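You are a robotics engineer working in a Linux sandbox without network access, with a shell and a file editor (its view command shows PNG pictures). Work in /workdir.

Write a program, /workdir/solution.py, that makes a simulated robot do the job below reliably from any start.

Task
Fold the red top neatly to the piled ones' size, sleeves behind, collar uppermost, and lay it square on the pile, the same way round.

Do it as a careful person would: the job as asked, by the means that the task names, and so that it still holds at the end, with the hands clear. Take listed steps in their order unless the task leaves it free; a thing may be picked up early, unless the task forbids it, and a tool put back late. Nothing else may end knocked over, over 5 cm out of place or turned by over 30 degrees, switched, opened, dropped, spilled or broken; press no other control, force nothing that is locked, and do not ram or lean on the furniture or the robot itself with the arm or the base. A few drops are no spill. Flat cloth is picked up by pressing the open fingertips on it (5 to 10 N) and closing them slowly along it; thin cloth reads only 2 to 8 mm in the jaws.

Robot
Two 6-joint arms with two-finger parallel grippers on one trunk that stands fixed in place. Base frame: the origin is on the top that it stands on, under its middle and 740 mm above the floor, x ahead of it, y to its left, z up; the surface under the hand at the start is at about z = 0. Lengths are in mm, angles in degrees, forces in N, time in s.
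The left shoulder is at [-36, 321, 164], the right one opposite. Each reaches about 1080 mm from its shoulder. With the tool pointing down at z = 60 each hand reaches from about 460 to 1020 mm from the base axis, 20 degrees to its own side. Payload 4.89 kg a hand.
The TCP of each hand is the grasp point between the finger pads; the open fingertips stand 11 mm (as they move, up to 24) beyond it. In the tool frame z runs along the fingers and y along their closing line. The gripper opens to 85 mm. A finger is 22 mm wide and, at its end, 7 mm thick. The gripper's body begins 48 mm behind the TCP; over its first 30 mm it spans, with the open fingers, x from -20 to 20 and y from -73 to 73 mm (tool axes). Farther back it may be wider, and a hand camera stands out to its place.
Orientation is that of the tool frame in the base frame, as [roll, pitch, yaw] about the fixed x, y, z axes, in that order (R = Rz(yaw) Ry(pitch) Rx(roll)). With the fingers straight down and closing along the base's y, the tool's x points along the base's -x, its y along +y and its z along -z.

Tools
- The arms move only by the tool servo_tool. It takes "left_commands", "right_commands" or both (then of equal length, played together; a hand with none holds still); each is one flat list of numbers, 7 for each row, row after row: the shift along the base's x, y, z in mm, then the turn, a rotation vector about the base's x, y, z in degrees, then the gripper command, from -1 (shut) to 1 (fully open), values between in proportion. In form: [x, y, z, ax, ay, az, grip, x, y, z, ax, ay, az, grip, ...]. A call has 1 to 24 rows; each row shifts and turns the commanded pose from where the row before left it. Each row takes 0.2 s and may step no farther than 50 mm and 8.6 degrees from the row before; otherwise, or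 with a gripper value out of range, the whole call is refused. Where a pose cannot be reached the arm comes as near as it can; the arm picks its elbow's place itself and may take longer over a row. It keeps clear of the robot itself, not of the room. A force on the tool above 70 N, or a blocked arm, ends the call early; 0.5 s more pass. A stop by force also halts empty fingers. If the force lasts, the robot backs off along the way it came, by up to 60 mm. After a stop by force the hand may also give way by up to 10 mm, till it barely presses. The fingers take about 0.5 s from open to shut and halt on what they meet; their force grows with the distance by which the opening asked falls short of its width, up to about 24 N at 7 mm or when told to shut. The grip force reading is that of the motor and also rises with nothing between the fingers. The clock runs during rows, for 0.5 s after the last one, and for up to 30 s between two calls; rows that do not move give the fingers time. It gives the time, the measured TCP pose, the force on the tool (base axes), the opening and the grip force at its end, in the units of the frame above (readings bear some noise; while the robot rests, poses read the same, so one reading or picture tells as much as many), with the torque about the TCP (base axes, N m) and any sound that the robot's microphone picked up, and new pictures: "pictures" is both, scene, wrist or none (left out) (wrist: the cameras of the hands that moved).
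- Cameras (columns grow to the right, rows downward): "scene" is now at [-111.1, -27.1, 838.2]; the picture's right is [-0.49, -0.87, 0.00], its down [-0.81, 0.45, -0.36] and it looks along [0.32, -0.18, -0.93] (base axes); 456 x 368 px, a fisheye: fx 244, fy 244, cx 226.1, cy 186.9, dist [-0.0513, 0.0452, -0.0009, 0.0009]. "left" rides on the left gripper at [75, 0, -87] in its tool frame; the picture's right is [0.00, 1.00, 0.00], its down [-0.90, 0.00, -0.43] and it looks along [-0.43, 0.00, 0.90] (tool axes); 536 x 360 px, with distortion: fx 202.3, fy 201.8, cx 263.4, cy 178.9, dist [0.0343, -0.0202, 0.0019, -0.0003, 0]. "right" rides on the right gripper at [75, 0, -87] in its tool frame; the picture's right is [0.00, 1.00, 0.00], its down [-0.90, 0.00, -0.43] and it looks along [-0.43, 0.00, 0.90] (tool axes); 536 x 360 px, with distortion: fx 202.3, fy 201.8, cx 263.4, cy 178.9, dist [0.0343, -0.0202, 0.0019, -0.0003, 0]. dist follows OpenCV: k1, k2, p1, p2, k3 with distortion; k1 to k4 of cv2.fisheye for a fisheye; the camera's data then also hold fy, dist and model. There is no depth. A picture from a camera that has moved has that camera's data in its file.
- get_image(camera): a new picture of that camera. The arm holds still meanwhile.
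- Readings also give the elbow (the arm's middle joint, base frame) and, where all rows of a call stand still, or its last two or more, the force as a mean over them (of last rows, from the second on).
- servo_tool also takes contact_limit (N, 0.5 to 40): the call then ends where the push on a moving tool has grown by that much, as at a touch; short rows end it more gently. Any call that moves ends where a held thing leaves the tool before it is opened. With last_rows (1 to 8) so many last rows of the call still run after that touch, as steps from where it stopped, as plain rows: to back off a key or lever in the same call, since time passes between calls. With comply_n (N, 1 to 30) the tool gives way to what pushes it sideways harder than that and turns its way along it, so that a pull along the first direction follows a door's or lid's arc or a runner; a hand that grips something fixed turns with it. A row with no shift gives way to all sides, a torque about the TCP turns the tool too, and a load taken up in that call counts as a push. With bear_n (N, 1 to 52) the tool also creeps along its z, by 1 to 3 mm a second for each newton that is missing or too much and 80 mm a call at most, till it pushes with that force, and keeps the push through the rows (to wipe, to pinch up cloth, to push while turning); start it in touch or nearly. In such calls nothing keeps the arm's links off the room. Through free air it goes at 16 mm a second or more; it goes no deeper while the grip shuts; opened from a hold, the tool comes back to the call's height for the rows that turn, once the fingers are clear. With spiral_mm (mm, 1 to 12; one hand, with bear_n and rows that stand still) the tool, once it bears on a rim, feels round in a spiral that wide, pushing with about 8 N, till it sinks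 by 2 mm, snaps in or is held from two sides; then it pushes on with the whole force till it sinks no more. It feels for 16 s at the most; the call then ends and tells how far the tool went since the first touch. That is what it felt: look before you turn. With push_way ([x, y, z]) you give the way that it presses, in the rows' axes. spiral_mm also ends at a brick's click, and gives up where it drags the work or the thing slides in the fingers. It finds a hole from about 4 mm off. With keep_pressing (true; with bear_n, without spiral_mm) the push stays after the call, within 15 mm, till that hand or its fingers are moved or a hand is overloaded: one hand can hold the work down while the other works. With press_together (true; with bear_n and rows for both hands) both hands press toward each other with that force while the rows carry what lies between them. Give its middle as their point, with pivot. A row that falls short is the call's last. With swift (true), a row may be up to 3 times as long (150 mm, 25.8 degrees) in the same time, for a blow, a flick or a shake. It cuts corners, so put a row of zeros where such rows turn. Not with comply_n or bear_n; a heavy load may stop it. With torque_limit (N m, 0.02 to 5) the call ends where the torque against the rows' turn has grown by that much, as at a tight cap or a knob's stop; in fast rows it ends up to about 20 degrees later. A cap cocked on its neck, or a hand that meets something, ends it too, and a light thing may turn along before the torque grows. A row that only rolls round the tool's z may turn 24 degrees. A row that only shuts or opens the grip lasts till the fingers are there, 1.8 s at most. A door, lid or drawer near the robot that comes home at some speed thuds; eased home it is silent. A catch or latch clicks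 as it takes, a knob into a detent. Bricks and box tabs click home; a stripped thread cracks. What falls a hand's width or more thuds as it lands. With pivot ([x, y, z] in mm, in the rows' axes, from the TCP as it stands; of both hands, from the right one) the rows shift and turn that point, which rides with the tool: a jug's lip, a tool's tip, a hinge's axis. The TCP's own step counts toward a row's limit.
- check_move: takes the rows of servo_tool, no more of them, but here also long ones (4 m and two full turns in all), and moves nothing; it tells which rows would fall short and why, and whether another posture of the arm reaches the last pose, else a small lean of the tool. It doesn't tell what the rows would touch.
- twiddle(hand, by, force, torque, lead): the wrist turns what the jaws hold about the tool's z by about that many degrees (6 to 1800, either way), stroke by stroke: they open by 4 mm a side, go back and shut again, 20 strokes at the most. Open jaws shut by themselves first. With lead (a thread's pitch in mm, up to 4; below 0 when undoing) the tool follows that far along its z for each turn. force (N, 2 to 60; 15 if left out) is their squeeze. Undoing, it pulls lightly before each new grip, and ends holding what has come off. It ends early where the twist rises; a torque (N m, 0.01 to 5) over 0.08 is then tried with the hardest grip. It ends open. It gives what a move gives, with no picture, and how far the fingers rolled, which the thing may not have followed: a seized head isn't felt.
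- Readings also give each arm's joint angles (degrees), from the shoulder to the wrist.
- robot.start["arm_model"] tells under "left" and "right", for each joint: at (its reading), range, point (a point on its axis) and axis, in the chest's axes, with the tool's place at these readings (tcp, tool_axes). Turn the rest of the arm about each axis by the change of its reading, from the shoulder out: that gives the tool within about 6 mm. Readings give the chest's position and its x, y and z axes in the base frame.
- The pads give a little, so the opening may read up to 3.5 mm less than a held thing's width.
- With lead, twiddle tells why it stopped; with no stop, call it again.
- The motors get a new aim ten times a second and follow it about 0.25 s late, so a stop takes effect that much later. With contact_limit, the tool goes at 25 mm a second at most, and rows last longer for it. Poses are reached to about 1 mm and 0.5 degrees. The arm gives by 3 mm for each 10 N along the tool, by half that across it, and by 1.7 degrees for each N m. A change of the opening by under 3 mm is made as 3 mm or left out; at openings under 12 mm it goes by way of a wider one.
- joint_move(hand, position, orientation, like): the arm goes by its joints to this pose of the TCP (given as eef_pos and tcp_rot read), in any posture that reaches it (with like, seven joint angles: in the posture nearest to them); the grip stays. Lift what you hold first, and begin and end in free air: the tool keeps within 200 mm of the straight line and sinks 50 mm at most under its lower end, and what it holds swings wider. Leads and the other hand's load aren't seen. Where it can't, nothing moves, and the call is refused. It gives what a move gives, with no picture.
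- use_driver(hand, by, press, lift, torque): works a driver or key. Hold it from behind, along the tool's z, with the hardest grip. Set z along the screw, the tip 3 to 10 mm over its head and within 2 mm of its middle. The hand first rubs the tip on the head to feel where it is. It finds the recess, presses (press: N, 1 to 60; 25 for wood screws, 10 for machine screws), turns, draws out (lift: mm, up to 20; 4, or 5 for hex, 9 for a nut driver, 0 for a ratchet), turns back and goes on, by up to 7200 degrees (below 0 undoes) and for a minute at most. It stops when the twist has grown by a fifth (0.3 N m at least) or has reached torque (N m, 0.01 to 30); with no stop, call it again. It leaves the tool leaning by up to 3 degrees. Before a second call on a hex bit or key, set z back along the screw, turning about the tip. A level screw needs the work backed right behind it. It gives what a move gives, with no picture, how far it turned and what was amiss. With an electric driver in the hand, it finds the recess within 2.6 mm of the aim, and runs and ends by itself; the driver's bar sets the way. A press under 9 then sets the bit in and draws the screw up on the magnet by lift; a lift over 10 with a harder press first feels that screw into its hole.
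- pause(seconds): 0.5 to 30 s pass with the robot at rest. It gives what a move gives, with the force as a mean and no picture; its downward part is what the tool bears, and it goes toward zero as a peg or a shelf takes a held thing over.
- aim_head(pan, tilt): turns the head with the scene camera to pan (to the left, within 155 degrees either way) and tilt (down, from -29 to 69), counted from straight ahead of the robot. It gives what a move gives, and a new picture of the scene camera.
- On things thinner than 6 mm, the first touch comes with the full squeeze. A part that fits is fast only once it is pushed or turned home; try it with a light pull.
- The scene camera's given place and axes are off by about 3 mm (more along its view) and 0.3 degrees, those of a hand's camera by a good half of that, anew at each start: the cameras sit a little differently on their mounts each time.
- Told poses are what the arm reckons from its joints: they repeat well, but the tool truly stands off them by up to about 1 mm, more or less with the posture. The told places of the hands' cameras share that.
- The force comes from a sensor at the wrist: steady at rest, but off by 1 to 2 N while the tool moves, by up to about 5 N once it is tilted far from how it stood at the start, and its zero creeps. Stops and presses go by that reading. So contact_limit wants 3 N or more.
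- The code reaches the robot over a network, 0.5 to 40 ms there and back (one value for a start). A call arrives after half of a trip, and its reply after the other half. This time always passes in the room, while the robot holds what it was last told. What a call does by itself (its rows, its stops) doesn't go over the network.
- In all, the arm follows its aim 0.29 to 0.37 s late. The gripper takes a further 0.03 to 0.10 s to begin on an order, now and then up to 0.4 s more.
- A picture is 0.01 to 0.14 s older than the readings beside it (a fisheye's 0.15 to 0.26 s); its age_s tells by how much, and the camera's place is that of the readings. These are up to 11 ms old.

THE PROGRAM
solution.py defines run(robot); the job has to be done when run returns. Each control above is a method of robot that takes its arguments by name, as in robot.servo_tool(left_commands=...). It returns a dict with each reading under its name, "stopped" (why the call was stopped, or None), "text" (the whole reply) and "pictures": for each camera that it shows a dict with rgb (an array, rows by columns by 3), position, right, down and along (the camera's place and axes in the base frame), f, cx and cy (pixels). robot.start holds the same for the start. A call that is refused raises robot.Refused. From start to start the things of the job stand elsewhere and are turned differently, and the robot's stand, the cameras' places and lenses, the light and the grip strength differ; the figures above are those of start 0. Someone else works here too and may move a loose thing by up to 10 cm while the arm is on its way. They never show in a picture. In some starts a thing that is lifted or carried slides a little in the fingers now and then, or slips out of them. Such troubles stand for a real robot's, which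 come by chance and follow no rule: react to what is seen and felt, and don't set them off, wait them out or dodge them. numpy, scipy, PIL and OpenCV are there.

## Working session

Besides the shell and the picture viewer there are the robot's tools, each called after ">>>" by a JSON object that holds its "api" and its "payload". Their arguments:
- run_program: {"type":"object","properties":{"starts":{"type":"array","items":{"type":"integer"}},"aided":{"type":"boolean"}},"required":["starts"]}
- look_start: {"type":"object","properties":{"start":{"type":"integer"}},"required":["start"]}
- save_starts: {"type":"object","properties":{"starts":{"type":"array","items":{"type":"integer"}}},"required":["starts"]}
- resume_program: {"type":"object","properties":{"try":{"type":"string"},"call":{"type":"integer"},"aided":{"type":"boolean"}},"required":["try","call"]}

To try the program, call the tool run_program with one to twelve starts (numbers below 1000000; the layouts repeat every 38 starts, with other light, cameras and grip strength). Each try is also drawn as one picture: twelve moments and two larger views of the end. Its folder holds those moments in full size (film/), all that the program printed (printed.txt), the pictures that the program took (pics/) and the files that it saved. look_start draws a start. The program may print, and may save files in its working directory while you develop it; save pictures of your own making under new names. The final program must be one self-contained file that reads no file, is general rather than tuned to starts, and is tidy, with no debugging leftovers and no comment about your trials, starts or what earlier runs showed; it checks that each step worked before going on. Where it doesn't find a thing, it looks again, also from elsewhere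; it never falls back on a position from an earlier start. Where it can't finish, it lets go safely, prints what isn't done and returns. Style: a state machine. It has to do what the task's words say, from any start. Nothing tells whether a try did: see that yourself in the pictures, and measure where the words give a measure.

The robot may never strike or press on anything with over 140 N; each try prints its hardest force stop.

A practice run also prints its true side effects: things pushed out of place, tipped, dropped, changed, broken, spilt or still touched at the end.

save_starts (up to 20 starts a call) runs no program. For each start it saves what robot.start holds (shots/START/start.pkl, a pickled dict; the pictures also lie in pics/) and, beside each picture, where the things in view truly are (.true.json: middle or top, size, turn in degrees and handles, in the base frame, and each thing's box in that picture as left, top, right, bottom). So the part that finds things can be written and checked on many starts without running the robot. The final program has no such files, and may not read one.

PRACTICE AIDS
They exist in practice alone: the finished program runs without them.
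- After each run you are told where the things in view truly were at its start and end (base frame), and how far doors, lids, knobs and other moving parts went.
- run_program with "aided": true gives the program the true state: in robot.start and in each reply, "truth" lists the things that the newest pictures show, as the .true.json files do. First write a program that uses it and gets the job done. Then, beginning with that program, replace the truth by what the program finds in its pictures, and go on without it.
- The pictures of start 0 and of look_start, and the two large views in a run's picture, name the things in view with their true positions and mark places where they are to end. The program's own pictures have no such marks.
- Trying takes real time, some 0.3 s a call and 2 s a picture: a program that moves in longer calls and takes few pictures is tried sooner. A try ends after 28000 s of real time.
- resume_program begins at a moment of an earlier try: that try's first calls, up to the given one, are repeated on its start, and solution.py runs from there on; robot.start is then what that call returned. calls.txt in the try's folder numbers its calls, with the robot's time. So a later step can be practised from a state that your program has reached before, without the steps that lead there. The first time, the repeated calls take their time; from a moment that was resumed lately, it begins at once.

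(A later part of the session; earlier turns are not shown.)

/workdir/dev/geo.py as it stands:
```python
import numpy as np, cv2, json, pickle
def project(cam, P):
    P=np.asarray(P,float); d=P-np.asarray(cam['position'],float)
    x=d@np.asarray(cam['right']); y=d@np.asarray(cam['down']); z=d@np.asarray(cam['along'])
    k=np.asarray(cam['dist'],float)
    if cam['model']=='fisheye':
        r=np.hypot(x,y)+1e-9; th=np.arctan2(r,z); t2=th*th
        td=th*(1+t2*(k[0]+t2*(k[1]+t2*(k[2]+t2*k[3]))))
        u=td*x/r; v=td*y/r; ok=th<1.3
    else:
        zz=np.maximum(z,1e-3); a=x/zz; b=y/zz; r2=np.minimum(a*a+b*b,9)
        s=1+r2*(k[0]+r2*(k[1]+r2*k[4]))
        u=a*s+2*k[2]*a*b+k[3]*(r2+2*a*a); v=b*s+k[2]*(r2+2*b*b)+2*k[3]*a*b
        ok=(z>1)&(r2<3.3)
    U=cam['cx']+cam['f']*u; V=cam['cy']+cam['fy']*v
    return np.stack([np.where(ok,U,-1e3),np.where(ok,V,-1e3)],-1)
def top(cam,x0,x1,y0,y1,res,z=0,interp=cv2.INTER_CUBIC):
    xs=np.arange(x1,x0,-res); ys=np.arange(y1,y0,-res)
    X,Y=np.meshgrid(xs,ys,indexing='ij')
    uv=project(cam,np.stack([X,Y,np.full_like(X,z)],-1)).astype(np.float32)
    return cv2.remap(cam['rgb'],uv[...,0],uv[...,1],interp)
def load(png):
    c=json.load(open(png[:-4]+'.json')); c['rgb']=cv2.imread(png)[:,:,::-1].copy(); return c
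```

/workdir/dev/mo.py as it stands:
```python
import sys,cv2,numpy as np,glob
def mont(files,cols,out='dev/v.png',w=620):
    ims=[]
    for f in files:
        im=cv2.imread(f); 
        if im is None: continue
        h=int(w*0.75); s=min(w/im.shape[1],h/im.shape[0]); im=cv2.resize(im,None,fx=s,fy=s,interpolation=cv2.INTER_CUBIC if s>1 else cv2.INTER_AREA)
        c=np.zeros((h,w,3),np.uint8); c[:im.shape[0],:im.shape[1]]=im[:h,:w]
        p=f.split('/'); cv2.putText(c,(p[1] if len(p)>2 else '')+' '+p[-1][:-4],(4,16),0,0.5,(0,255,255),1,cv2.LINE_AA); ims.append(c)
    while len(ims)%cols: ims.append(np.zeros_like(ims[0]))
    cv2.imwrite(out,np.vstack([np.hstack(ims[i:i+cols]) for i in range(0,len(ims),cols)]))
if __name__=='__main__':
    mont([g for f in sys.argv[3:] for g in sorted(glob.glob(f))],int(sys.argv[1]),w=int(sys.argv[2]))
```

```bash
cd /workdir; for s in 1 2; do grep "^#" runs/006_start$s/log.txt | tail -3 | cut -c1-230; done; for s in 0 21 8; do echo == $s; cut -c1-300 runs/006_start$s/log.txt | tail -n +2; done
```

```text
#3  real 5 t=4.2 ([481.2, 86.0, 299.6], [-0.2, 0.0, -0.2], 85.2, 'j1', 24.0) ([450.3, -599.1, 340.0], [0.8, 0.4, 0.5], 85.2, 'j1', -42.9) []
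#4  real 6 t=5.1 ([468.8, 72.0, 299.3], [0.3, 0.0, 0.1], 85.2, 'j1', 25.9) ([450.3, -599.2, 339.9], [0.8, 0.4, 0.7], 85.2, 'j1', -42.9) ['the left upper arm leant on something, up to 20 N']
#5  real 13 t=6.5 ([550.4, 200.3, 300.1], [0.0, -0.1, -0.5], 85.2, 'j1', 9.6) ([450.3, -599.1, 340.0], [0.8, 0.4, 0.5], 85.2, 'j1', -42.9) ['the left upper arm leant on something, up to 20 N']
#11  real 17 t=12.5 ([371.6, -17.0, 299.4], [0.8, 0.4, 0.4], 85.1, 'j1', 40.1) ([449.8, -600.6, 339.7], [-0.2, -0.3, -0.1], 85.1, 'j1', -43.0) []
#12  real 19 t=13.4 ([356.7, -27.3, 299.3], [0.8, 0.1, 1.0], 85.1, 'j1', 42.0) ([449.8, -600.7, 339.5], [-0.2, 0.0, -0.3], 85.1, 'j1', -43.0) ['the left upper arm leant on something, up to 30 N']
#13  real 24 t=15.5 ([549.7, 200.4, 299.7], [0.4, -0.1, 0.4], 85.1, 'j1', 9.6) ([449.8, -600.6, 339.8], [-0.4, 0.2, -0.3], 85.1, 'j1', -43.1) ['the left upper arm leant on something, up to 30 N']
== 0
#1 head real 3 t=1.4 ([381.7, -76.6, 356.1], [-0.1, 0.1, -0.1], 85.3, 'j1', 44.0) ([489.1, -617.3, 312.8], [-0.2, -0.4, 0.3], 85.3, 'j1', -41.2) []
     T [[136.0, 9.0, 2.0], [264.0, -181.0, 4.0], [191.0, -127.0, 1.0], [167.0, -67.0, 1.0]] neck [272.0, -85.0, 2.0] c [183.0, -75.0, 27.0] 0.16 76.0
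#2  real 10 t=6.0 ([499.7, 329.8, 330.4], [-0.5, 0.0, 1.9], 85.3, 'j1', -41.1) ([255.6, -172.3, 130.5], [-0.4, -0.5, -0.7], 54.4, 'j1', 26.7) []
     T [[136.0, 9.0, 2.0], [264.0, -181.0, 4.0], [191.0, -127.0, 1.0], [167.0, -67.0, 1.0]] neck [272.0, -85.0, 2.0] c [183.0, -75.0, 27.0] 0.16 76.0
#3  real 46 t=9.7 ([499.7, 329.6, 330.4], [0.2, -0.1, 1.7], 85.3, 'j1', -41.1) ([256.1, -172.1, 25.3], [-0.4, 0.9, 5.2], 4.7, 'j1', 26.6) []
     T [[136.0, 9.0, 2.0], [263.0, -182.0, 8.0], [191.0, -127.0, 1.0], [167.0, -67.0, 1.0]] neck [272.0, -85.0, 2.0] c [183.0, -75.0, 28.0] 0.15 76.0
#4  real 135 t=14.5 ([499.7, 329.8, 330.4], [-0.4, 0.1, 1.7], 85.3, 'j1', -41.1) ([507.6, -7.9, 855.6], [0.0, 1.3, -1.0], 4.3, 'j1', 14.8) ['right hand out of reach, approached as far as the arm can: row 20 (row 20: joint 3 at its end (1 is at the shoulder); short by 38.0 mm and 4.0 degrees)']
     T [[474.0, -74.0, 142.0], [512.0, 0.0, 837.0], [488.0, -25.0, 672.0], [451.0, 73.0, 394.0]] neck [533.0, 18.0, 518.0] c [486.0, 9.0, 542.0] 0.07 878.0
   SHORT right [520.   0. 890.] [507.6, -7.9, 855.6]
#5 pic scene real 138 t=14.5 ([499.7, 329.8, 330.4], [-0.4, 0.1, 1.7], 85.3, 'j1', -41.1) ([507.6, -7.9, 855.6], [0.0, 1.3, -1.0], 4.3, 'j1', 14.8) ['taken']
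     T [[474.0, -77.0, 143.0], [512.0, 0.0, 837.0], [488.0, -26.0, 672.0], [449.0, 69.0, 394.0]] neck [531.0, 17.0, 518.0] c [485.0, 7.0, 542.0] 0.08 878.0
#6 pic left real 139 t=14.5 ([499.7, 329.8, 330.4], [-0.4, 0.1, 1.7], 85.3, 'j1', -41.1) ([507.6, -7.9, 855.6], [0.0, 1.3, -1.0], 4.3, 'j1', 14.8) ['taken']
     T [[475.0, -79.0, 143.0], [512.0, 0.0, 837.0], [488.0, -26.0, 672.0], [448.0, 67.0, 393.0]] neck [530.0, 17.0, 518.0] c [484.0, 7.0, 542.0] 0.08 878.0
#7 pre real 187 t=17.5 ([432.7, -5.9, 196.3], [-0.6, 0.4, 1.5], 85.3, 'j1', 18.7) ([507.6, -8.0, 855.5], [0.5, 1.0, -1.1], 4.3, 'j1', 14.8) []
     T [[502.0, -72.0, 142.0], [512.0, 0.0, 837.0], [492.0, -25.0, 671.0], [458.0, 66.0, 392.0]] neck [541.0, 21.0, 519.0] c [490.0, 6.0, 542.0] 0.08 878.0
#8 in real 207 t=18.8 ([504.4, -76.0, 162.2], [-0.6, 0.3, 2.1], 85.3, 'j1', 24.6) ([507.7, -8.2, 855.5], [0.6, 1.1, -0.9], 4.3, 'j1', 14.8) []
     T [[515.0, -95.0, 145.0], [512.0, 0.0, 837.0], [496.0, -25.0, 671.0], [459.0, 56.0, 391.0]] neck [543.0, 24.0, 520.0] c [496.0, 1.0, 542.0] 0.07 878.0
#9 shut real 232 t=20.2 ([502.8, -72.1, 164.2], [-0.6, 0.3, 1.7], 2.5, 'j1', 24.3) ([507.6, -8.0, 855.5], [0.9, 1.0, -0.8], 4.3, 'j1', 14.8) []
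     T [[518.0, -100.0, 149.0], [512.0, 0.0, 837.0], [495.0, -25.0, 671.0], [462.0, 61.0, 391.0]] neck [545.0, 21.0, 520.0] c [496.0, 3.0, 542.0] 0.07 878.0
#10 T real 315 t=23.6 ([460.5, 309.9, 520.4], [-0.1, -0.3, 1.1], 2.5, 'j1', -26.0) ([460.4, -269.9, 520.5], [0.5, 2.2, 0.1], 4.3, 'j1', -20.4) []
     T [[461.0, 290.0, 490.0], [460.0, -267.0, 500.0], [437.0, -194.0, 339.0], [461.0, 131.0, 324.0]] neck [451.0, -35.0, 271.0] c [446.0, -19.0, 386.0] 0.21 551.0
#11 T320 real 334 t=24.6 ([459.8, 338.9, 520.4], [-0.4, -0.3, 1.6], 2.5, 'j1', -30.0) ([460.2, -299.6, 520.3], [0.3, 2.2, 0.0], 4.3, 'j1', -24.6) []
     T [[461.0, 319.0, 490.0], [459.0, -297.0, 500.0], [438.0, -198.0, 347.0], [462.0, 134.0, 338.0]] neck [450.0, -33.0, 289.0] c [449.0, -21.0, 402.0] 0.2 548.0
#12 T340 real 349 t=25.5 ([460.3, 359.1, 520.0], [0.0, -1.0, 0.4], 2.5, 'j1', -32.5) ([461.0, -319.7, 520.3], [0.7, 2.4, -0.2], 4.3, 'j1', -27.3) []
     T [[461.0, 339.0, 490.0], [460.0, -317.0, 500.0], [444.0, -197.0, 355.0], [464.0, 137.0, 352.0]] neck [452.0, -30.0, 306.0] c [451.0, -20.0, 416.0] 0.17 547.0
#13 T355 real 364 t=26.5 ([460.2, 374.2, 520.7], [0.1, 0.4, 1.6], 2.5, 'j1', -34.3) ([461.1, -335.0, 520.0], [0.3, 2.5, -0.2], 4.3, 'j1', -29.3) []
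     T [[461.0, 354.0, 490.0], [460.0, -332.0, 500.0], [449.0, -197.0, 365.0], [469.0, 137.0, 368.0]] neck [455.0, -29.0, 322.0] c [454.0, -20.0, 430.0] 0.16 547.0
#14 T370 real 378 t=27.5 ([460.4, 389.8, 520.4], [0.1, 0.1, 1.4], 2.5, 'j1', -36.1) ([460.9, -349.7, 520.5], [0.6, 2.7, -0.6], 4.3, 'j1', -31.2) []
     T [[461.0, 370.0, 490.0], [460.0, -347.0, 500.0], [460.0, -187.0, 374.0], [476.0, 145.0, 379.0]] neck [462.0, -21.0, 332.0] c [459.0, -14.0, 439.0] 0.17 546.0
#15 lay real 438 t=32.2 ([760.5, 389.2, 44.7], [0.2, -0.4, 1.8], 2.5, 'j1', -21.0) ([760.8, -350.0, 44.6], [0.2, 2.3, 0.0], 4.3, 'j1', -18.0) ['the right wrist leant on something, up to 8 N']
     T [[761.0, 369.0, 16.0], [760.0, -347.0, 24.0], [640.0, -186.0, 1.0], [656.0, 140.0, 1.0]] neck [604.0, -21.0, 2.0] c [697.0, -15.0, 19.0] 0.55 72.0
#16 let go real 460 t=34.5 ([760.8, 439.4, 125.1], [-0.6, 0.0, 1.6], 85.3, 'j1', -24.7) ([760.8, -399.9, 124.6], [0.5, 1.4, 0.6], 85.3, 'j1', -21.8) []
     T [[761.0, 377.0, 2.0], [754.0, -355.0, 4.0], [639.0, -187.0, 1.0], [659.0, 134.0, 1.0]] neck [603.0, -23.0, 2.0] c [700.0, -20.0, 8.0] 0.59 52.0
#17 look real 465 t=37.7 ([500.3, 449.2, 350.8], [-0.1, 0.0, 1.2], 85.3, 'j1', -39.1) ([710.1, -39.9, 329.9], [-0.6, -0.3, 0.0], 85.3, 'j1', 20.1) []
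     T [[761.0, 377.0, 2.0], [754.0, -355.0, 4.0], [639.0, -187.0, 1.0], [659.0, 134.0, 1.0]] neck [603.0, -23.0, 2.0] c [700.0, -20.0, 8.0] 0.59 52.0
#18 look real 468 t=39.5 ([500.3, 449.2, 350.7], [0.1, 0.2, 1.5], 85.3, 'j1', -39.1) ([583.2, -23.0, 149.7], [0.3, -0.1, -0.2], 85.3, 'j1', 25.5) []
     T [[761.0, 377.0, 2.0], [754.0, -355.0, 4.0], [639.0, -187.0, 1.0], [659.0, 134.0, 1.0]] neck [603.0, -23.0, 2.0] c [700.0, -20.0, 8.0] 0.59 52.0
== 21
#1 head real 3 t=1.2 ([384.9, -54.1, 367.1], [-0.1, 0.1, 0.1], 85.3, 'j1', 42.1) ([438.8, -538.7, 301.1], [0.1, 0.0, 0.0], 85.3, 'j1', -37.1) []
     T [[141.0, -79.0, 2.0], [282.0, -260.0, 4.0], [205.0, -211.0, 1.0], [177.0, -153.0, 1.0]] neck [283.0, -164.0, 2.0] c [193.0, -160.0, 27.0] 0.16 76.0
#2  real 10 t=5.2 ([500.2, 329.8, 330.8], [-0.4, -1.1, 0.6], 85.3, 'j1', -41.0) ([177.9, -195.0, 129.5], [-0.3, -0.2, 0.3], 44.6, 'j1', 30.6) []
     T [[141.0, -79.0, 2.0], [282.0, -260.0, 4.0], [205.0, -211.0, 1.0], [177.0, -153.0, 1.0]] neck [283.0, -164.0, 2.0] c [193.0, -160.0, 27.0] 0.16 76.0
#3  real 128 t=13.4 ([500.0, 330.2, 330.8], [-0.6, -1.1, 1.0], 85.3, 'j1', -41.1) ([177.6, -194.4, 54.4], [0.3, 0.1, 1.1], 3.6, 'j1', 30.4) []
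     T [[141.0, -78.0, 2.0], [282.0, -260.0, 3.0], [206.0, -212.0, 1.0], [176.0, -154.0, 1.0]] neck [285.0, -164.0, 2.0] c [195.0, -163.0, 24.0] 0.16 73.0
#4  real 206 t=19.0 ([500.0, 330.3, 330.8], [-0.7, -1.0, 1.1], 85.3, 'j1', -41.1) ([519.9, -0.6, 720.1], [0.3, 0.8, 2.3], 3.2, 'j1', 17.7) []
     T [[551.0, 113.0, 210.0], [466.0, -23.0, 189.0], [539.0, -14.0, 341.0], [535.0, 28.0, 358.0]] neck [548.0, 7.0, 342.0] c [536.0, 19.0, 436.0] 0.09 721.0
#5 pic scene real 207 t=19.0 ([500.0, 330.3, 330.8], [-0.7, -1.0, 1.1], 85.3, 'j1', -41.1) ([519.9, -0.6, 720.1], [0.3, 0.8, 2.3], 3.2, 'j1', 17.7) ['taken']
     T [[552.0, 111.0, 210.0], [463.0, -27.0, 189.0], [536.0, -15.0, 341.0], [532.0, 28.0, 358.0]] neck [544.0, 6.0, 342.0] c [534.0, 18.0, 436.0] 0.09 721.0
#6 pic left real 209 t=19.0 ([500.0, 330.3, 330.8], [-0.7, -1.0, 1.1], 85.3, 'j1', -41.1) ([519.9, -0.6, 720.1], [0.3, 0.8, 2.3], 3.2, 'j1', 17.7) ['taken']
     T [[553.0, 109.0, 209.0], [459.0, -31.0, 190.0], [534.0, -15.0, 341.0], [529.0, 27.0, 359.0]] neck [541.0, 6.0, 342.0] c [532.0, 17.0, 436.0] 0.09 721.0
#7 pre real 234 t=21.8 ([416.6, 42.7, 243.3], [-0.2, -0.5, 1.0], 85.3, 'j1', 10.4) ([520.0, -0.7, 720.2], [0.3, 1.1, 2.0], 3.2, 'j1', 17.9) []
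     T [[516.0, 107.0, 208.0], [453.0, -57.0, 193.0], [528.0, -13.0, 340.0], [518.0, 28.0, 359.0]] neck [532.0, 10.0, 341.0] c [524.0, 16.0, 436.0] 0.1 721.0
#8 in real 249 t=23.1 ([455.2, -60.1, 213.7], [0.1, -0.2, 1.8], 85.3, 'j1', 25.6) ([520.1, -0.9, 720.1], [0.5, 1.1, 2.1], 3.2, 'j1', 17.8) []
     T [[510.0, 112.0, 209.0], [456.0, -75.0, 195.0], [536.0, -18.0, 340.0], [521.0, 27.0, 359.0]] neck [538.0, 6.0, 341.0] c [527.0, 11.0, 436.0] 0.1 721.0
#9 shut real 265 t=24.4 ([453.6, -56.7, 215.1], [0.0, -0.6, 0.5], 2.5, 'j1', 25.3) ([520.0, -0.7, 720.1], [0.4, 1.1, 1.9], 3.2, 'j1', 17.9) []
     T [[519.0, 111.0, 209.0], [443.0, -48.0, 195.0], [529.0, -16.0, 340.0], [519.0, 29.0, 359.0]] neck [534.0, 9.0, 341.0] c [524.0, 11.0, 436.0] 0.1 721.0
#10 swap real 342 t=28.9 ([519.9, 4.2, 864.9], [-0.2, -0.4, 0.1], 2.5, 'j1', 15.0) ([499.7, -331.1, 400.3], [0.4, 1.4, 4.7], 85.0, 'j1', -41.3) ['left hand out of reach, approached as far as the arm can: row 18 (row 18: joint 3 at its end (1 is at the shoulder); short by 26.0 mm and 0.0 degrees)']
     T [[583.0, 0.0, 52.0], [509.0, 15.0, 847.0], [543.0, 61.0, 581.0], [470.0, 21.0, 294.0]] neck [573.0, 36.0, 428.0] c [535.0, 8.0, 459.0] 0.07 885.0
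   SHORT left [520.   0. 890.] [519.9, 4.2, 864.9]
#11 pic scene real 344 t=28.9 ([519.9, 4.2, 864.9], [-0.2, -0.4, 0.1], 2.5, 'j1', 15.0) ([499.7, -331.1, 400.3], [0.4, 1.4, 4.7], 85.0, 'j1', -41.3) ['taken']
     T [[579.0, 2.0, 51.0], [509.0, 15.0, 847.0], [541.0, 60.0, 581.0], [471.0, 21.0, 294.0]] neck [573.0, 37.0, 428.0] c [534.0, 7.0, 459.0] 0.07 885.0
#12 pic right real 345 t=28.9 ([519.9, 4.2, 864.9], [-0.2, -0.4, 0.1], 2.5, 'j1', 15.0) ([499.7, -331.1, 400.3], [0.4, 1.4, 4.7], 85.0, 'j1', -41.3) ['taken']
     T [[578.0, 3.0, 51.0], [509.0, 15.0, 847.0], [541.0, 60.0, 581.0], [471.0, 20.0, 294.0]] neck [573.0, 37.0, 429.0] c [533.0, 7.0, 460.0] 0.07 885.0
#13 pre real 374 t=32.0 ([519.9, 4.5, 864.8], [0.1, -0.4, 0.4], 2.5, 'j1', 15.0) ([535.4, -71.2, 103.7], [0.7, 1.3, 4.8], 85.0, 'j1', 2.8) []
     T [[587.0, 8.0, 51.0], [509.0, 16.0, 846.0], [545.0, 60.0, 581.0], [485.0, 28.0, 293.0]] neck [585.0, 37.0, 430.0] c [540.0, 10.0, 459.0] 0.07 885.0
#14 in real 386 t=33.4 ([519.4, 4.8, 864.8], [0.3, -0.6, 0.1], 2.5, 'j1', 15.0) ([588.8, 10.1, 73.8], [0.7, 1.5, 4.6], 85.0, 'j1', 13.0) ['the right forearm leant on something, up to 29 N']
     T [[600.0, 36.0, 53.0], [508.0, 16.0, 847.0], [544.0, 61.0, 582.0], [488.0, 27.0, 293.0]] neck [586.0, 41.0, 431.0] c [543.0, 13.0, 460.0] 0.07 885.0
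#15 shut real 400 t=34.7 ([519.8, 4.4, 864.4], [0.3, -0.7, 0.2], 2.5, 'j1', 15.0) ([587.3, 7.1, 73.3], [0.1, 1.6, 5.0], 2.5, 'j1', 12.7) ['the right forearm leant on something, up to 46 N', 'hardest press of base, trunk or arm so far: 46 N']
     T [[605.0, 33.0, 52.0], [509.0, 15.0, 846.0], [550.0, 58.0, 581.0], [495.0, 39.0, 292.0]] neck [594.0, 29.0, 431.0] c [547.0, 9.0, 459.0] 0.07 885.0
#16 T real 441 t=38.3 ([459.4, 310.6, 520.6], [-0.8, -1.6, -0.3], 2.5, 'j1', -26.0) ([459.5, -271.0, 519.2], [0.5, 1.9, 0.4], 2.5, 'j1', -20.6) ['hardest press of base, trunk or arm so far: 46 N']
     T [[465.0, -255.0, 486.0], [455.0, 331.0, 509.0], [483.0, 171.0, 258.0], [458.0, -149.0, 239.0]] neck [479.0, 12.0, 185.0] c [463.0, 2.0, 337.0] 0.21 542.0
#17 T320 real 454 t=39.2 ([459.4, 340.6, 520.3], [-1.4, -1.6, -0.3], 2.5, 'j1', -30.0) ([459.5, -301.0, 519.1], [0.7, 1.7, 0.8], 2.5, 'j1', -24.7) ['hardest press of base, trunk or arm so far: 46 N']
     T [[464.0, -285.0, 485.0], [455.0, 361.0, 509.0], [471.0, 180.0, 268.0], [453.0, -146.0, 251.0]] neck [470.0, 18.0, 202.0] c [461.0, 6.0, 351.0] 0.21 541.0
#18 T340 real 464 t=40.1 ([459.4, 360.0, 520.3], [-0.8, -1.6, -0.3], 2.5, 'j1', -32.5) ([459.7, -321.6, 519.0], [1.1, 2.1, 0.7], 2.5, 'j1', -27.5) ['hardest press of base, trunk or arm so far: 46 N']
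     T [[464.0, -305.0, 485.0], [455.0, 381.0, 509.0], [471.0, 184.0, 277.0], [454.0, -145.0, 260.0]] neck [470.0, 21.0, 215.0] c [461.0, 7.0, 362.0] 0.21 541.0
#19 T355 real 473 t=41.1 ([459.2, 375.9, 520.2], [-0.6, -1.5, -0.2], 2.5, 'j1', -34.4) ([459.9, -336.4, 519.1], [0.6, 1.8, 0.4], 2.5, 'j1', -29.5) ['hardest press of base, trunk or arm so far: 46 N']
     T [[464.0, -321.0, 485.0], [455.0, 396.0, 509.0], [468.0, 186.0, 285.0], [453.0, -143.0, 269.0]] neck [467.0, 23.0, 226.0] c [462.0, 8.0, 372.0] 0.21 541.0
#20 T370 real 483 t=42.0 ([459.2, 390.3, 520.0], [-0.5, -1.6, -0.8], 2.5, 'j1', -36.2) ([459.9, -351.3, 519.1], [0.4, 2.2, 0.8], 2.5, 'j1', -31.3) ['hardest press of base, trunk or arm so far: 46 N']
     T [[464.0, -335.0, 485.0], [455.0, 411.0, 509.0], [469.0, 189.0, 294.0], [450.0, -142.0, 280.0]] neck [462.0, 25.0, 237.0] c [462.0, 9.0, 383.0] 0.2 541.0
#21 lay real 528 t=46.7 ([759.6, 390.6, 45.2], [-0.9, -0.5, 0.0], 2.5, 'j1', -21.1) ([759.9, -351.5, 43.9], [0.5, 1.2, 1.2], 2.5, 'j1', -18.0) ['the right wrist leant on something, up to 6 N', 'hardest press of base, trunk or arm so far: 46 N']
     T [[762.0, -334.0, 10.0], [755.0, 411.0, 34.0], [568.0, 188.0, 1.0], [536.0, -139.0, 7.0]] neck [516.0, 31.0, 2.0] c [656.0, 10.0, 12.0] 0.53 68.0
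#22 let go real 544 t=49.0 ([759.7, 440.7, 124.4], [-1.9, -1.3, -0.6], 85.3, 'j1', -24.8) ([760.0, -401.5, 124.0], [0.5, 1.5, 1.1], 85.3, 'j1', -21.9) ['hardest press of base, trunk or arm so far: 46 N']
     T [[762.0, -335.0, 4.0], [799.0, 402.0, 6.0], [568.0, 188.0, 1.0], [536.0, -139.0, 6.0]] neck [516.0, 31.0, 2.0] c [659.0, 9.0, 8.0] 0.57 46.0
#23 look real 550 t=52.1 ([499.0, 450.2, 349.9], [-0.6, -0.4, 0.0], 85.3, 'j1', -39.3) ([668.6, -12.6, 329.3], [0.0, -0.7, 0.2], 85.3, 'j1', 23.2) ['hardest press of base, trunk or arm so far: 46 N']
     T [[762.0, -335.0, 4.0], [799.0, 402.0, 6.0], [568.0, 188.0, 1.0], [536.0, -139.0, 6.0]] neck [516.0, 31.0, 2.0] c [659.0, 9.0, 8.0] 0.57 46.0
#24 look real 553 t=54.0 ([499.5, 450.0, 349.8], [-0.6, -0.6, 0.0], 85.3, 'j1', -39.2) ([496.2, 29.0, 149.6], [0.1, -0.1, 0.5], 85.3, 'j1', 33.5) ['hardest press of base, trunk or arm so far: 46 N']
     T [[762.0, -335.0, 4.0], [799.0, 402.0, 6.0], [568.0, 188.0, 1.0], [536.0, -139.0, 6.0]] neck [516.0, 31.0, 2.0] c [659.0, 9.0, 8.0] 0.57 46.0
== 8
#1 head real 4 t=1.3 ([593.8, 160.0, 332.2], [0.1, -0.2, 0.1], 85.2, 'j1', 12.9) ([537.9, -268.7, 328.9], [0.0, 0.4, 0.1], 85.2, 'j1', 2.2) []
     T [[405.0, -68.0, 2.0], [199.0, 33.0, 4.0], [290.0, 23.0, 1.0], [340.0, -17.0, 1.0]] neck [240.0, -54.0, 2.0] c [323.0, -18.0, 27.0] 0.16 76.0
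#2  real 14 t=5.2 ([380.3, 329.0, 331.0], [3.6, 1.1, 0.1], 85.2, 'j1', -62.6) ([211.2, 30.7, 130.0], [0.4, 0.3, -0.1], 56.9, 'j1', 55.0) []
     T [[405.0, -68.0, 2.0], [199.0, 33.0, 4.0], [290.0, 23.0, 1.0], [340.0, -17.0, 1.0]] neck [240.0, -54.0, 2.0] c [323.0, -18.0, 27.0] 0.16 76.0
#3  real 103 t=13.3 ([380.2, 329.0, 330.9], [3.5, 0.9, 0.3], 85.2, 'j1', -62.4) ([211.1, 30.5, 23.5], [0.7, -0.7, 1.8], 8.4, 'j1', 55.0) []
     T [[405.0, -68.0, 2.0], [201.0, 37.0, 6.0], [290.0, 23.0, 1.0], [340.0, -17.0, 1.0]] neck [240.0, -54.0, 2.0] c [323.0, -18.0, 27.0] 0.16 76.0
#4  real 192 t=17.9 ([380.2, 328.9, 330.9], [3.6, 0.8, 0.4], 85.2, 'j1', -62.4) ([400.0, 41.1, 890.8], [4.0, -1.7, -0.9], 4.0, 'j1', 28.5) []
     T [[322.0, -36.0, 141.0], [411.0, 59.0, 892.0], [447.0, -25.0, 670.0], [402.0, 101.0, 393.0]] neck [429.0, 4.0, 516.0] c [389.0, 26.0, 542.0] 0.08 899.0
#5 pic scene real 194 t=17.9 ([380.2, 328.9, 330.9], [3.6, 0.8, 0.4], 85.2, 'j1', -62.4) ([400.0, 41.1, 890.8], [4.0, -1.7, -0.9], 4.0, 'j1', 28.5) ['taken']
     T [[328.0, -33.0, 142.0], [410.0, 58.0, 892.0], [447.0, -24.0, 670.0], [404.0, 99.0, 394.0]] neck [427.0, 5.0, 517.0] c [389.0, 27.0, 543.0] 0.08 899.0
#6 pic left real 196 t=17.9 ([380.2, 328.9, 330.9], [3.6, 0.8, 0.4], 85.2, 'j1', -62.4) ([400.0, 41.1, 890.8], [4.0, -1.7, -0.9], 4.0, 'j1', 28.5) ['taken']
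     T [[332.0, -28.0, 141.0], [411.0, 59.0, 892.0], [447.0, -25.0, 670.0], [403.0, 99.0, 394.0]] neck [426.0, 7.0, 516.0] c [390.0, 27.0, 542.0] 0.08 899.0
#7 pre real 216 t=19.4 ([350.7, 239.2, 286.9], [3.4, 2.0, 0.6], 85.2, 'j1', -54.2) ([400.3, 41.2, 890.4], [4.6, -2.0, -0.7], 4.0, 'j1', 28.5) ["left hand out of reach, approached as far as the arm can: row 3 (row 3: the arm would meet the robot's body; short by 37.0 mm and 0.0 degrees)"]
     T [[349.0, -42.0, 140.0], [411.0, 59.0, 892.0], [453.0, -16.0, 669.0], [370.0, 93.0, 392.0]] neck [430.0, 15.0, 515.0] c [388.0, 22.0, 542.0] 0.08 898.0
   SHORT left [289.71383206  45.24179132 193.7818129 ] [350.7, 239.2, 286.9]
#8 in real 230 t=20.3 ([350.6, 238.0, 286.9], [3.6, 1.9, 0.7], 85.2, 'j1', -53.9) ([400.4, 41.4, 890.4], [4.4, -2.0, -0.8], 4.0, 'j1', 28.5) ["left hand out of reach, approached as far as the arm can: row 1 (row 1: the arm would meet the robot's body; short by 43.0 mm and 0.0 degrees)"]
     T [[345.0, -44.0, 141.0], [411.0, 59.0, 892.0], [451.0, -19.0, 669.0], [384.0, 94.0, 392.0]] neck [427.0, 8.0, 515.0] c [385.0, 25.0, 542.0] 0.08 898.0
   SHORT left [351.34923155 -46.06898841 160.28989928] [350.6, 238.0, 286.9]
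#9 shut real 243 t=21.3 ([350.5, 237.1, 285.7], [3.6, 2.0, 1.1], 73.2, 'j1', -53.6) ([400.4, 41.4, 890.4], [4.7, -2.3, -0.7], 4.0, 'j1', 28.5) ["left hand out of reach, approached as far as the arm can: row 1 (row 1: the arm would meet the robot's body; short by 43.0 mm and 0.0 degrees)"]
     T [[328.0, -44.0, 142.0], [411.0, 59.0, 892.0], [451.0, -19.0, 669.0], [382.0, 98.0, 393.0]] neck [428.0, 11.0, 515.0] c [386.0, 23.0, 542.0] 0.08 898.0
   SHORT left [349. -42. 162.] [350.5, 237.1, 285.7]
#10 T real 289 t=24.7 ([484.0, 272.1, 520.5], [0.8, 0.1, -1.8], 0.0, 'j1', -17.0) ([334.1, -286.6, 520.5], [2.3, -1.3, -0.2], 4.0, 'j1', -39.1) []
     T [[329.0, -153.0, 2.0], [342.0, -267.0, 510.0], [377.0, -346.0, 297.0], [339.0, -256.0, 24.0]] neck [356.0, -335.0, 148.0] c [319.0, -286.0, 196.0] 0.14 529.0
#11 T320 real 307 t=25.6 ([491.8, 301.5, 520.5], [0.9, 0.3, -0.5], 0.0, 'j1', -20.3) ([326.4, -315.7, 520.8], [3.1, -1.6, -0.3], 4.0, 'j1', -47.1) []
     T [[328.0, -153.0, 2.0], [334.0, -297.0, 510.0], [362.0, -383.0, 297.0], [338.0, -275.0, 26.0]] neck [331.0, -385.0, 149.0] c [312.0, -314.0, 196.0] 0.15 529.0
#12 T340 real 322 t=26.6 ([496.8, 320.0, 520.7], [1.3, 0.2, -1.8], 0.0, 'j1', -22.2) ([320.9, -334.3, 520.5], [3.2, -1.5, -0.2], 4.0, 'j1', -52.1) []
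     T [[328.0, -153.0, 2.0], [328.0, -315.0, 510.0], [358.0, -399.0, 297.0], [336.0, -284.0, 27.0]] neck [326.0, -399.0, 148.0] c [308.0, -324.0, 196.0] 0.15 528.0
#13 T355 real 338 t=27.5 ([500.6, 334.8, 520.6], [1.7, 0.2, -1.5], 0.0, 'j1', -23.7) ([317.2, -349.6, 521.3], [2.6, -1.8, -0.7], 4.0, 'j1', -55.6) []
     T [[328.0, -153.0, 2.0], [325.0, -331.0, 510.0], [353.0, -413.0, 297.0], [336.0, -297.0, 28.0]] neck [321.0, -412.0, 148.0] c [306.0, -334.0, 197.0] 0.16 529.0
#14 T370 real 354 t=28.4 ([504.5, 349.2, 520.4], [1.4, 0.5, -1.5], 0.0, 'j1', -25.1) ([313.8, -363.8, 520.7], [2.5, -1.5, -0.5], 4.0, 'j1', -58.8) []
     T [[328.0, -153.0, 2.0], [321.0, -345.0, 510.0], [350.0, -428.0, 296.0], [336.0, -309.0, 28.0]] neck [320.0, -425.0, 147.0] c [304.0, -344.0, 197.0] 0.16 528.0
#15 lay real 383 t=30.0 ([393.8, 378.6, 459.6], [1.8, 0.4, -1.2], 0.0, 'j1', -36.4) ([215.3, -337.7, 466.8], [2.5, -1.9, -0.7], 4.0, 'j1', -117.1) ["right hand out of reach, approached as far as the arm can: row 3 (row 3: the arm can't take that pose from this posture; short by 14.0 mm and 0.0 degre
     T [[328.0, -153.0, 2.0], [222.0, -320.0, 454.0], [300.0, -445.0, 268.0], [344.0, -317.0, 5.0]] neck [313.0, -441.0, 115.0] c [281.0, -356.0, 166.0] 0.18 472.0
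   SHORT left [562.69637105 334.09884167  90.        ] [393.8, 378.6, 459.6]
   SHORT right [ 371.17027768 -380.68626979   90.        ] [215.3, -337.7, 466.8]
#16 let go real 419 t=32.7 ([406.9, 426.8, 539.7], [1.1, 0.2, -1.9], 85.2, 'j1', -40.8) ([202.0, -385.5, 546.8], [2.2, -1.4, -0.5], 85.2, 'j1', -108.5) []
     T [[328.0, -153.0, 2.0], [166.0, -459.0, 271.0], [326.0, -468.0, 59.0], [344.0, -309.0, 1.0]] neck [323.0, -439.0, 1.0] c [293.0, -380.0, 67.0] 0.24 296.0
#17 look real 445 t=36.3 ([500.7, 451.2, 351.4], [1.0, 0.5, -0.8], 85.2, 'j1', -35.7) ([303.1, -399.6, 330.1], [0.0, 0.2, 0.3], 85.2, 'j1', -28.8) []
     T [[328.0, -153.0, 2.0], [377.0, -563.0, 4.0], [279.0, -502.0, 2.0], [344.0, -309.0, 1.0]] neck [324.0, -440.0, 2.0] c [293.0, -396.0, 21.0] 0.27 88.0
#18 look real 449 t=37.8 ([500.6, 451.4, 351.3], [0.9, 0.6, -1.2], 85.2, 'j1', -35.8) ([303.2, -439.5, 150.1], [-0.1, -0.1, 0.1], 85.2, 'j1', -37.9) []
     T [[328.0, -153.0, 2.0], [377.0, -563.0, 4.0], [279.0, -502.0, 2.0], [344.0, -309.0, 1.0]] neck [324.0, -440.0, 2.0] c [293.0, -396.0, 21.0] 0.27 88.0
```

```bash
cd /workdir && ls runs/006_start0/pics/*.png runs/006_start21/pics/*.png | tail -n 200 | grep -E "start0.*(01[4-9])|start21.*02" | tr '\n' ' ' | sed 's/runs\/006_//g;s/pics\///g'; python3 dev/mo.py 3 640 runs/006_start0/pics/{010,014,016}_scene.png runs/006_start0/pics/01[78]_right.png runs/006_start21/pics/020_scene.png runs/006_start21/pics/022_scene.png runs/006_start21/pics/02[34]_right.png
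```

```text
start0/014_left.png start0/014_right.png start0/014_scene.png start0/015_left.png start0/015_right.png start0/015_scene.png start0/016_left.png start0/016_right.png start0/016_scene.png start0/017_left.png start0/017_right.png start0/017_scene.png start0/018_right.png start0/018_scene.png start21/002_left.png start21/002_right.png start21/002_scene.png start21/020_left.png start21/020_right.png start21/020_scene.png start21/021_left.png start21/021_right.png start21/021_scene.png start21/022_left.png start21/022_right.png start21/022_scene.png start21/023_left.png start21/023_right.png start21/023_scene.png start21/024_right.png start21/024_scene.png 
```

View /workdir/dev/v.png

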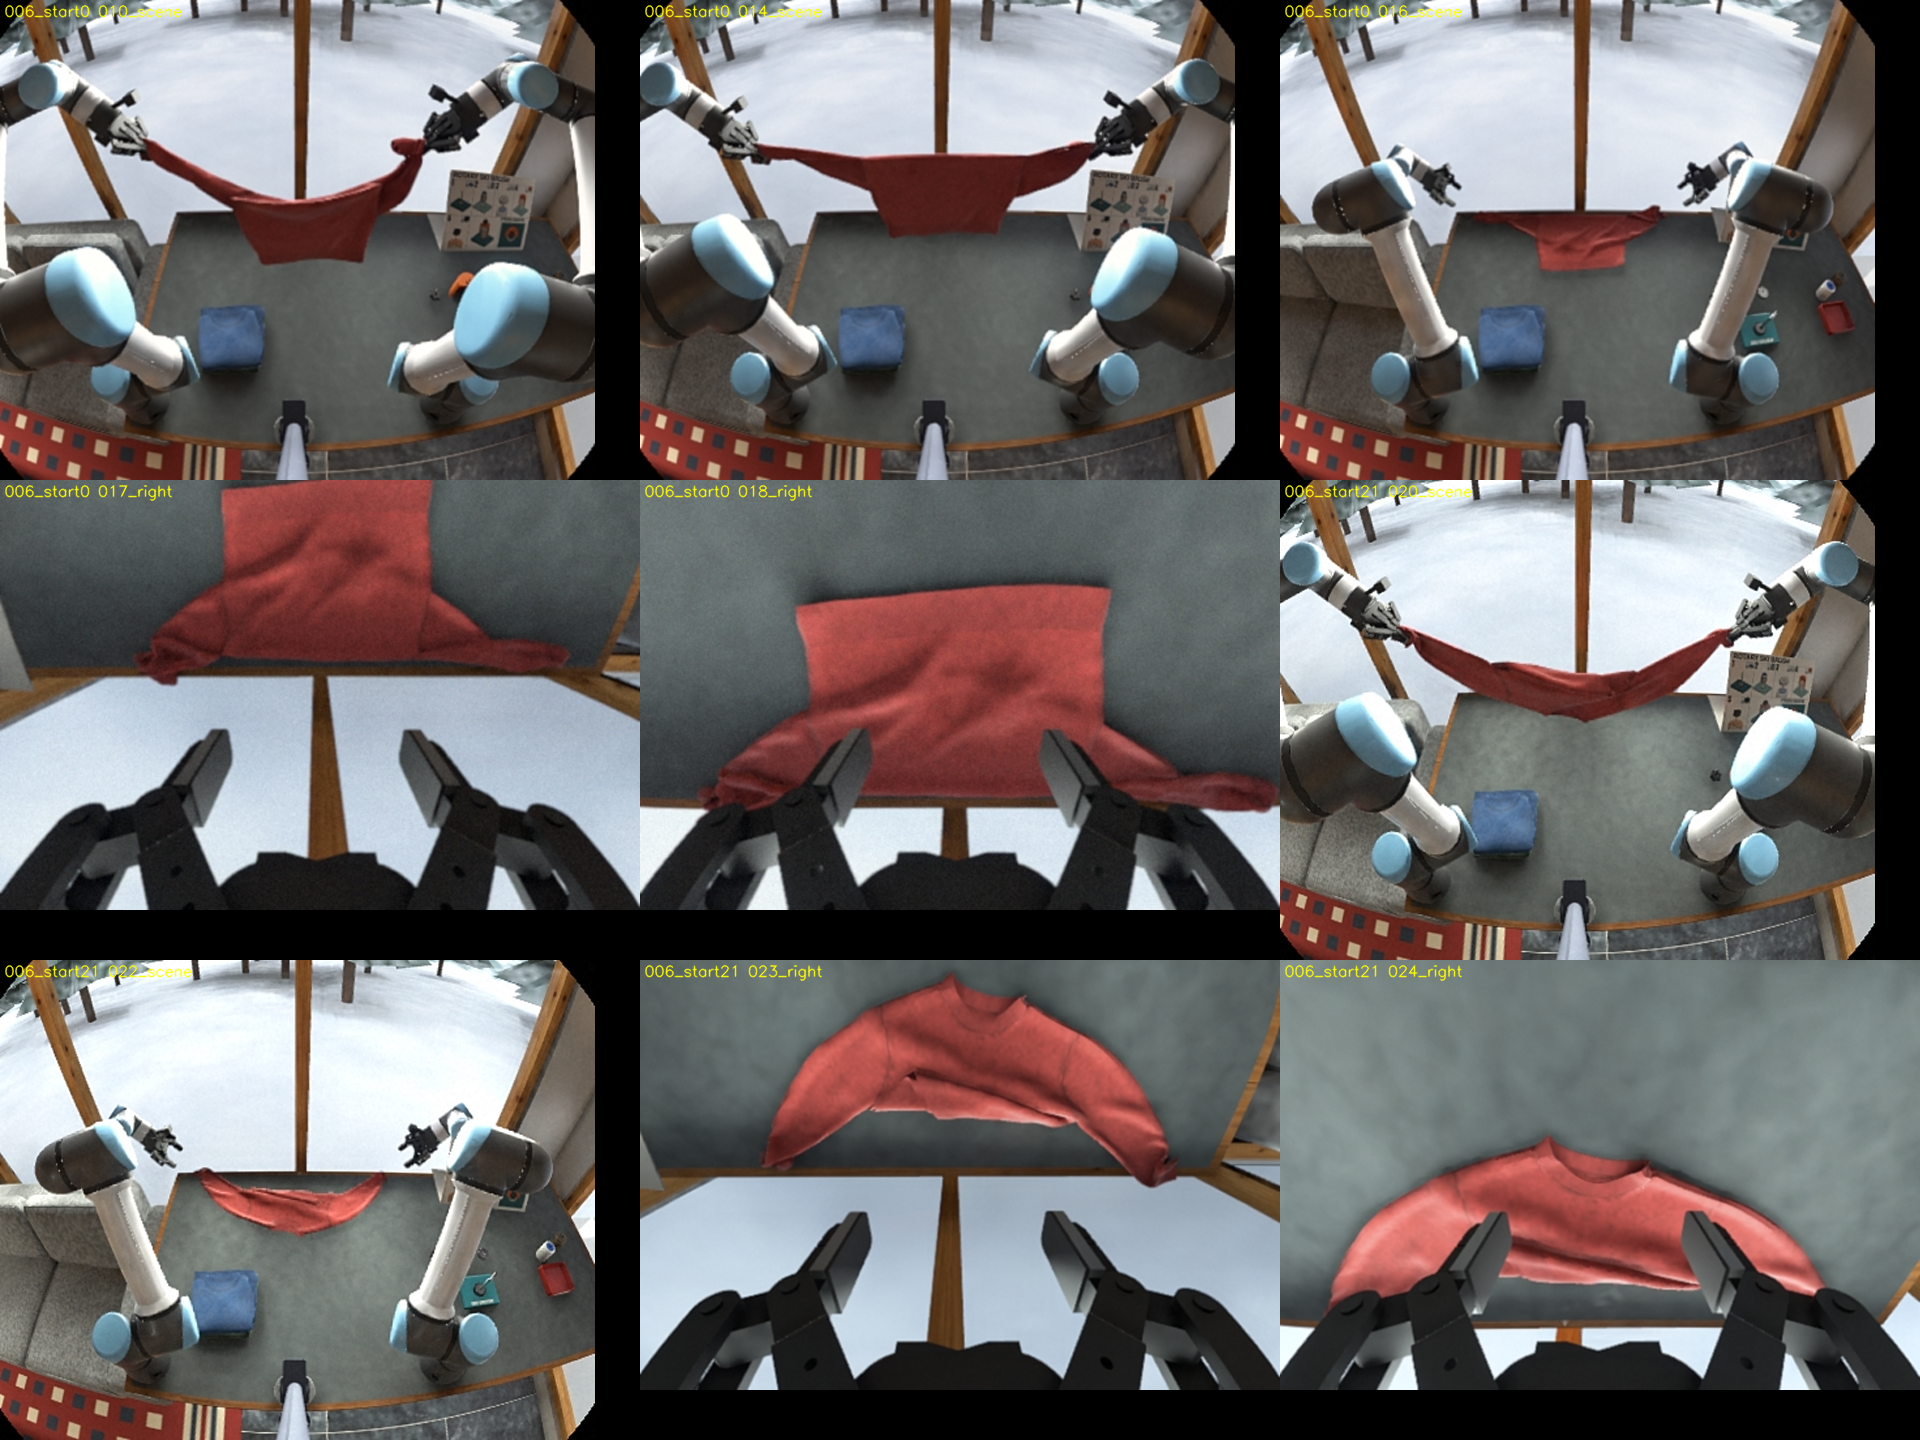

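```bash
cd /workdir && cat > dev/tv.py <<'EOF'
import sys; sys.path.insert(0,'dev')
from geo import *
def tv(f,x0,x1,y0,y1,res,z=3,grid=50):
    c=load(f); im=top(c,x0,x1,y0,y1,res,z=z)[:,:,::-1].copy(); o=im.copy()
    for v in range(int(np.ceil(x0/grid))*grid,int(x1),grid): cv2.line(o,(0,int((x1-v)/res)),(9999,int((x1-v)/res)),(0,255,255))
    for v in range(int(np.ceil(y0/grid))*grid,int(y1),grid): cv2.line(o,(int((y1-v)/res),0),(int((y1-v)/res),9999),(0,255,255))
    im=cv2.addWeighted(im,.8,o,.2,0)
    for v in range(int(np.ceil(x0/100))*100,int(x1),100): cv2.putText(im,str(v),(0,int((x1-v)/res)),0,.4,(0,255,255))
    for v in range(int(np.ceil(y0/100))*100,int(y1),100): cv2.putText(im,str(v),(int((y1-v)/res),12),0,.4,(0,255,255))
    p=f.split('/'); cv2.putText(im,p[1]+' '+p[-1][:-4],(30,im.shape[0]-6),0,.5,(255,255,255),1,cv2.LINE_AA)
    return im
def grid(ims,cols,out='dev/v.png'):
    while len(ims)%cols: ims.append(np.zeros_like(ims[0]))
    cv2.imwrite(out,np.vstack([np.hstack(ims[i:i+cols]) for i in range(0,len(ims),cols)]))
if __name__=='__main__':
    grid([tv(f,450.,850.,-420.,460.,1.0) for f in ['runs/006_start0/pics/017_right.png','runs/006_start0/pics/018_right.png','runs/006_start21/pics/023_right.png','runs/006_start21/pics/024_right.png']],2)
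EOF
python3 dev/tv.py; cp dev/v.png dev/v2.png; python3 dev/mo.py 4 480 runs/006_start21/pics/0{04,07,08,09,10,13,15,16}_scene.png runs/006_start21/pics/0{06,07,08,09}_left.png runs/006_start21/pics/0{12,13,14,15}_right.png
```

```text
(no output)
```

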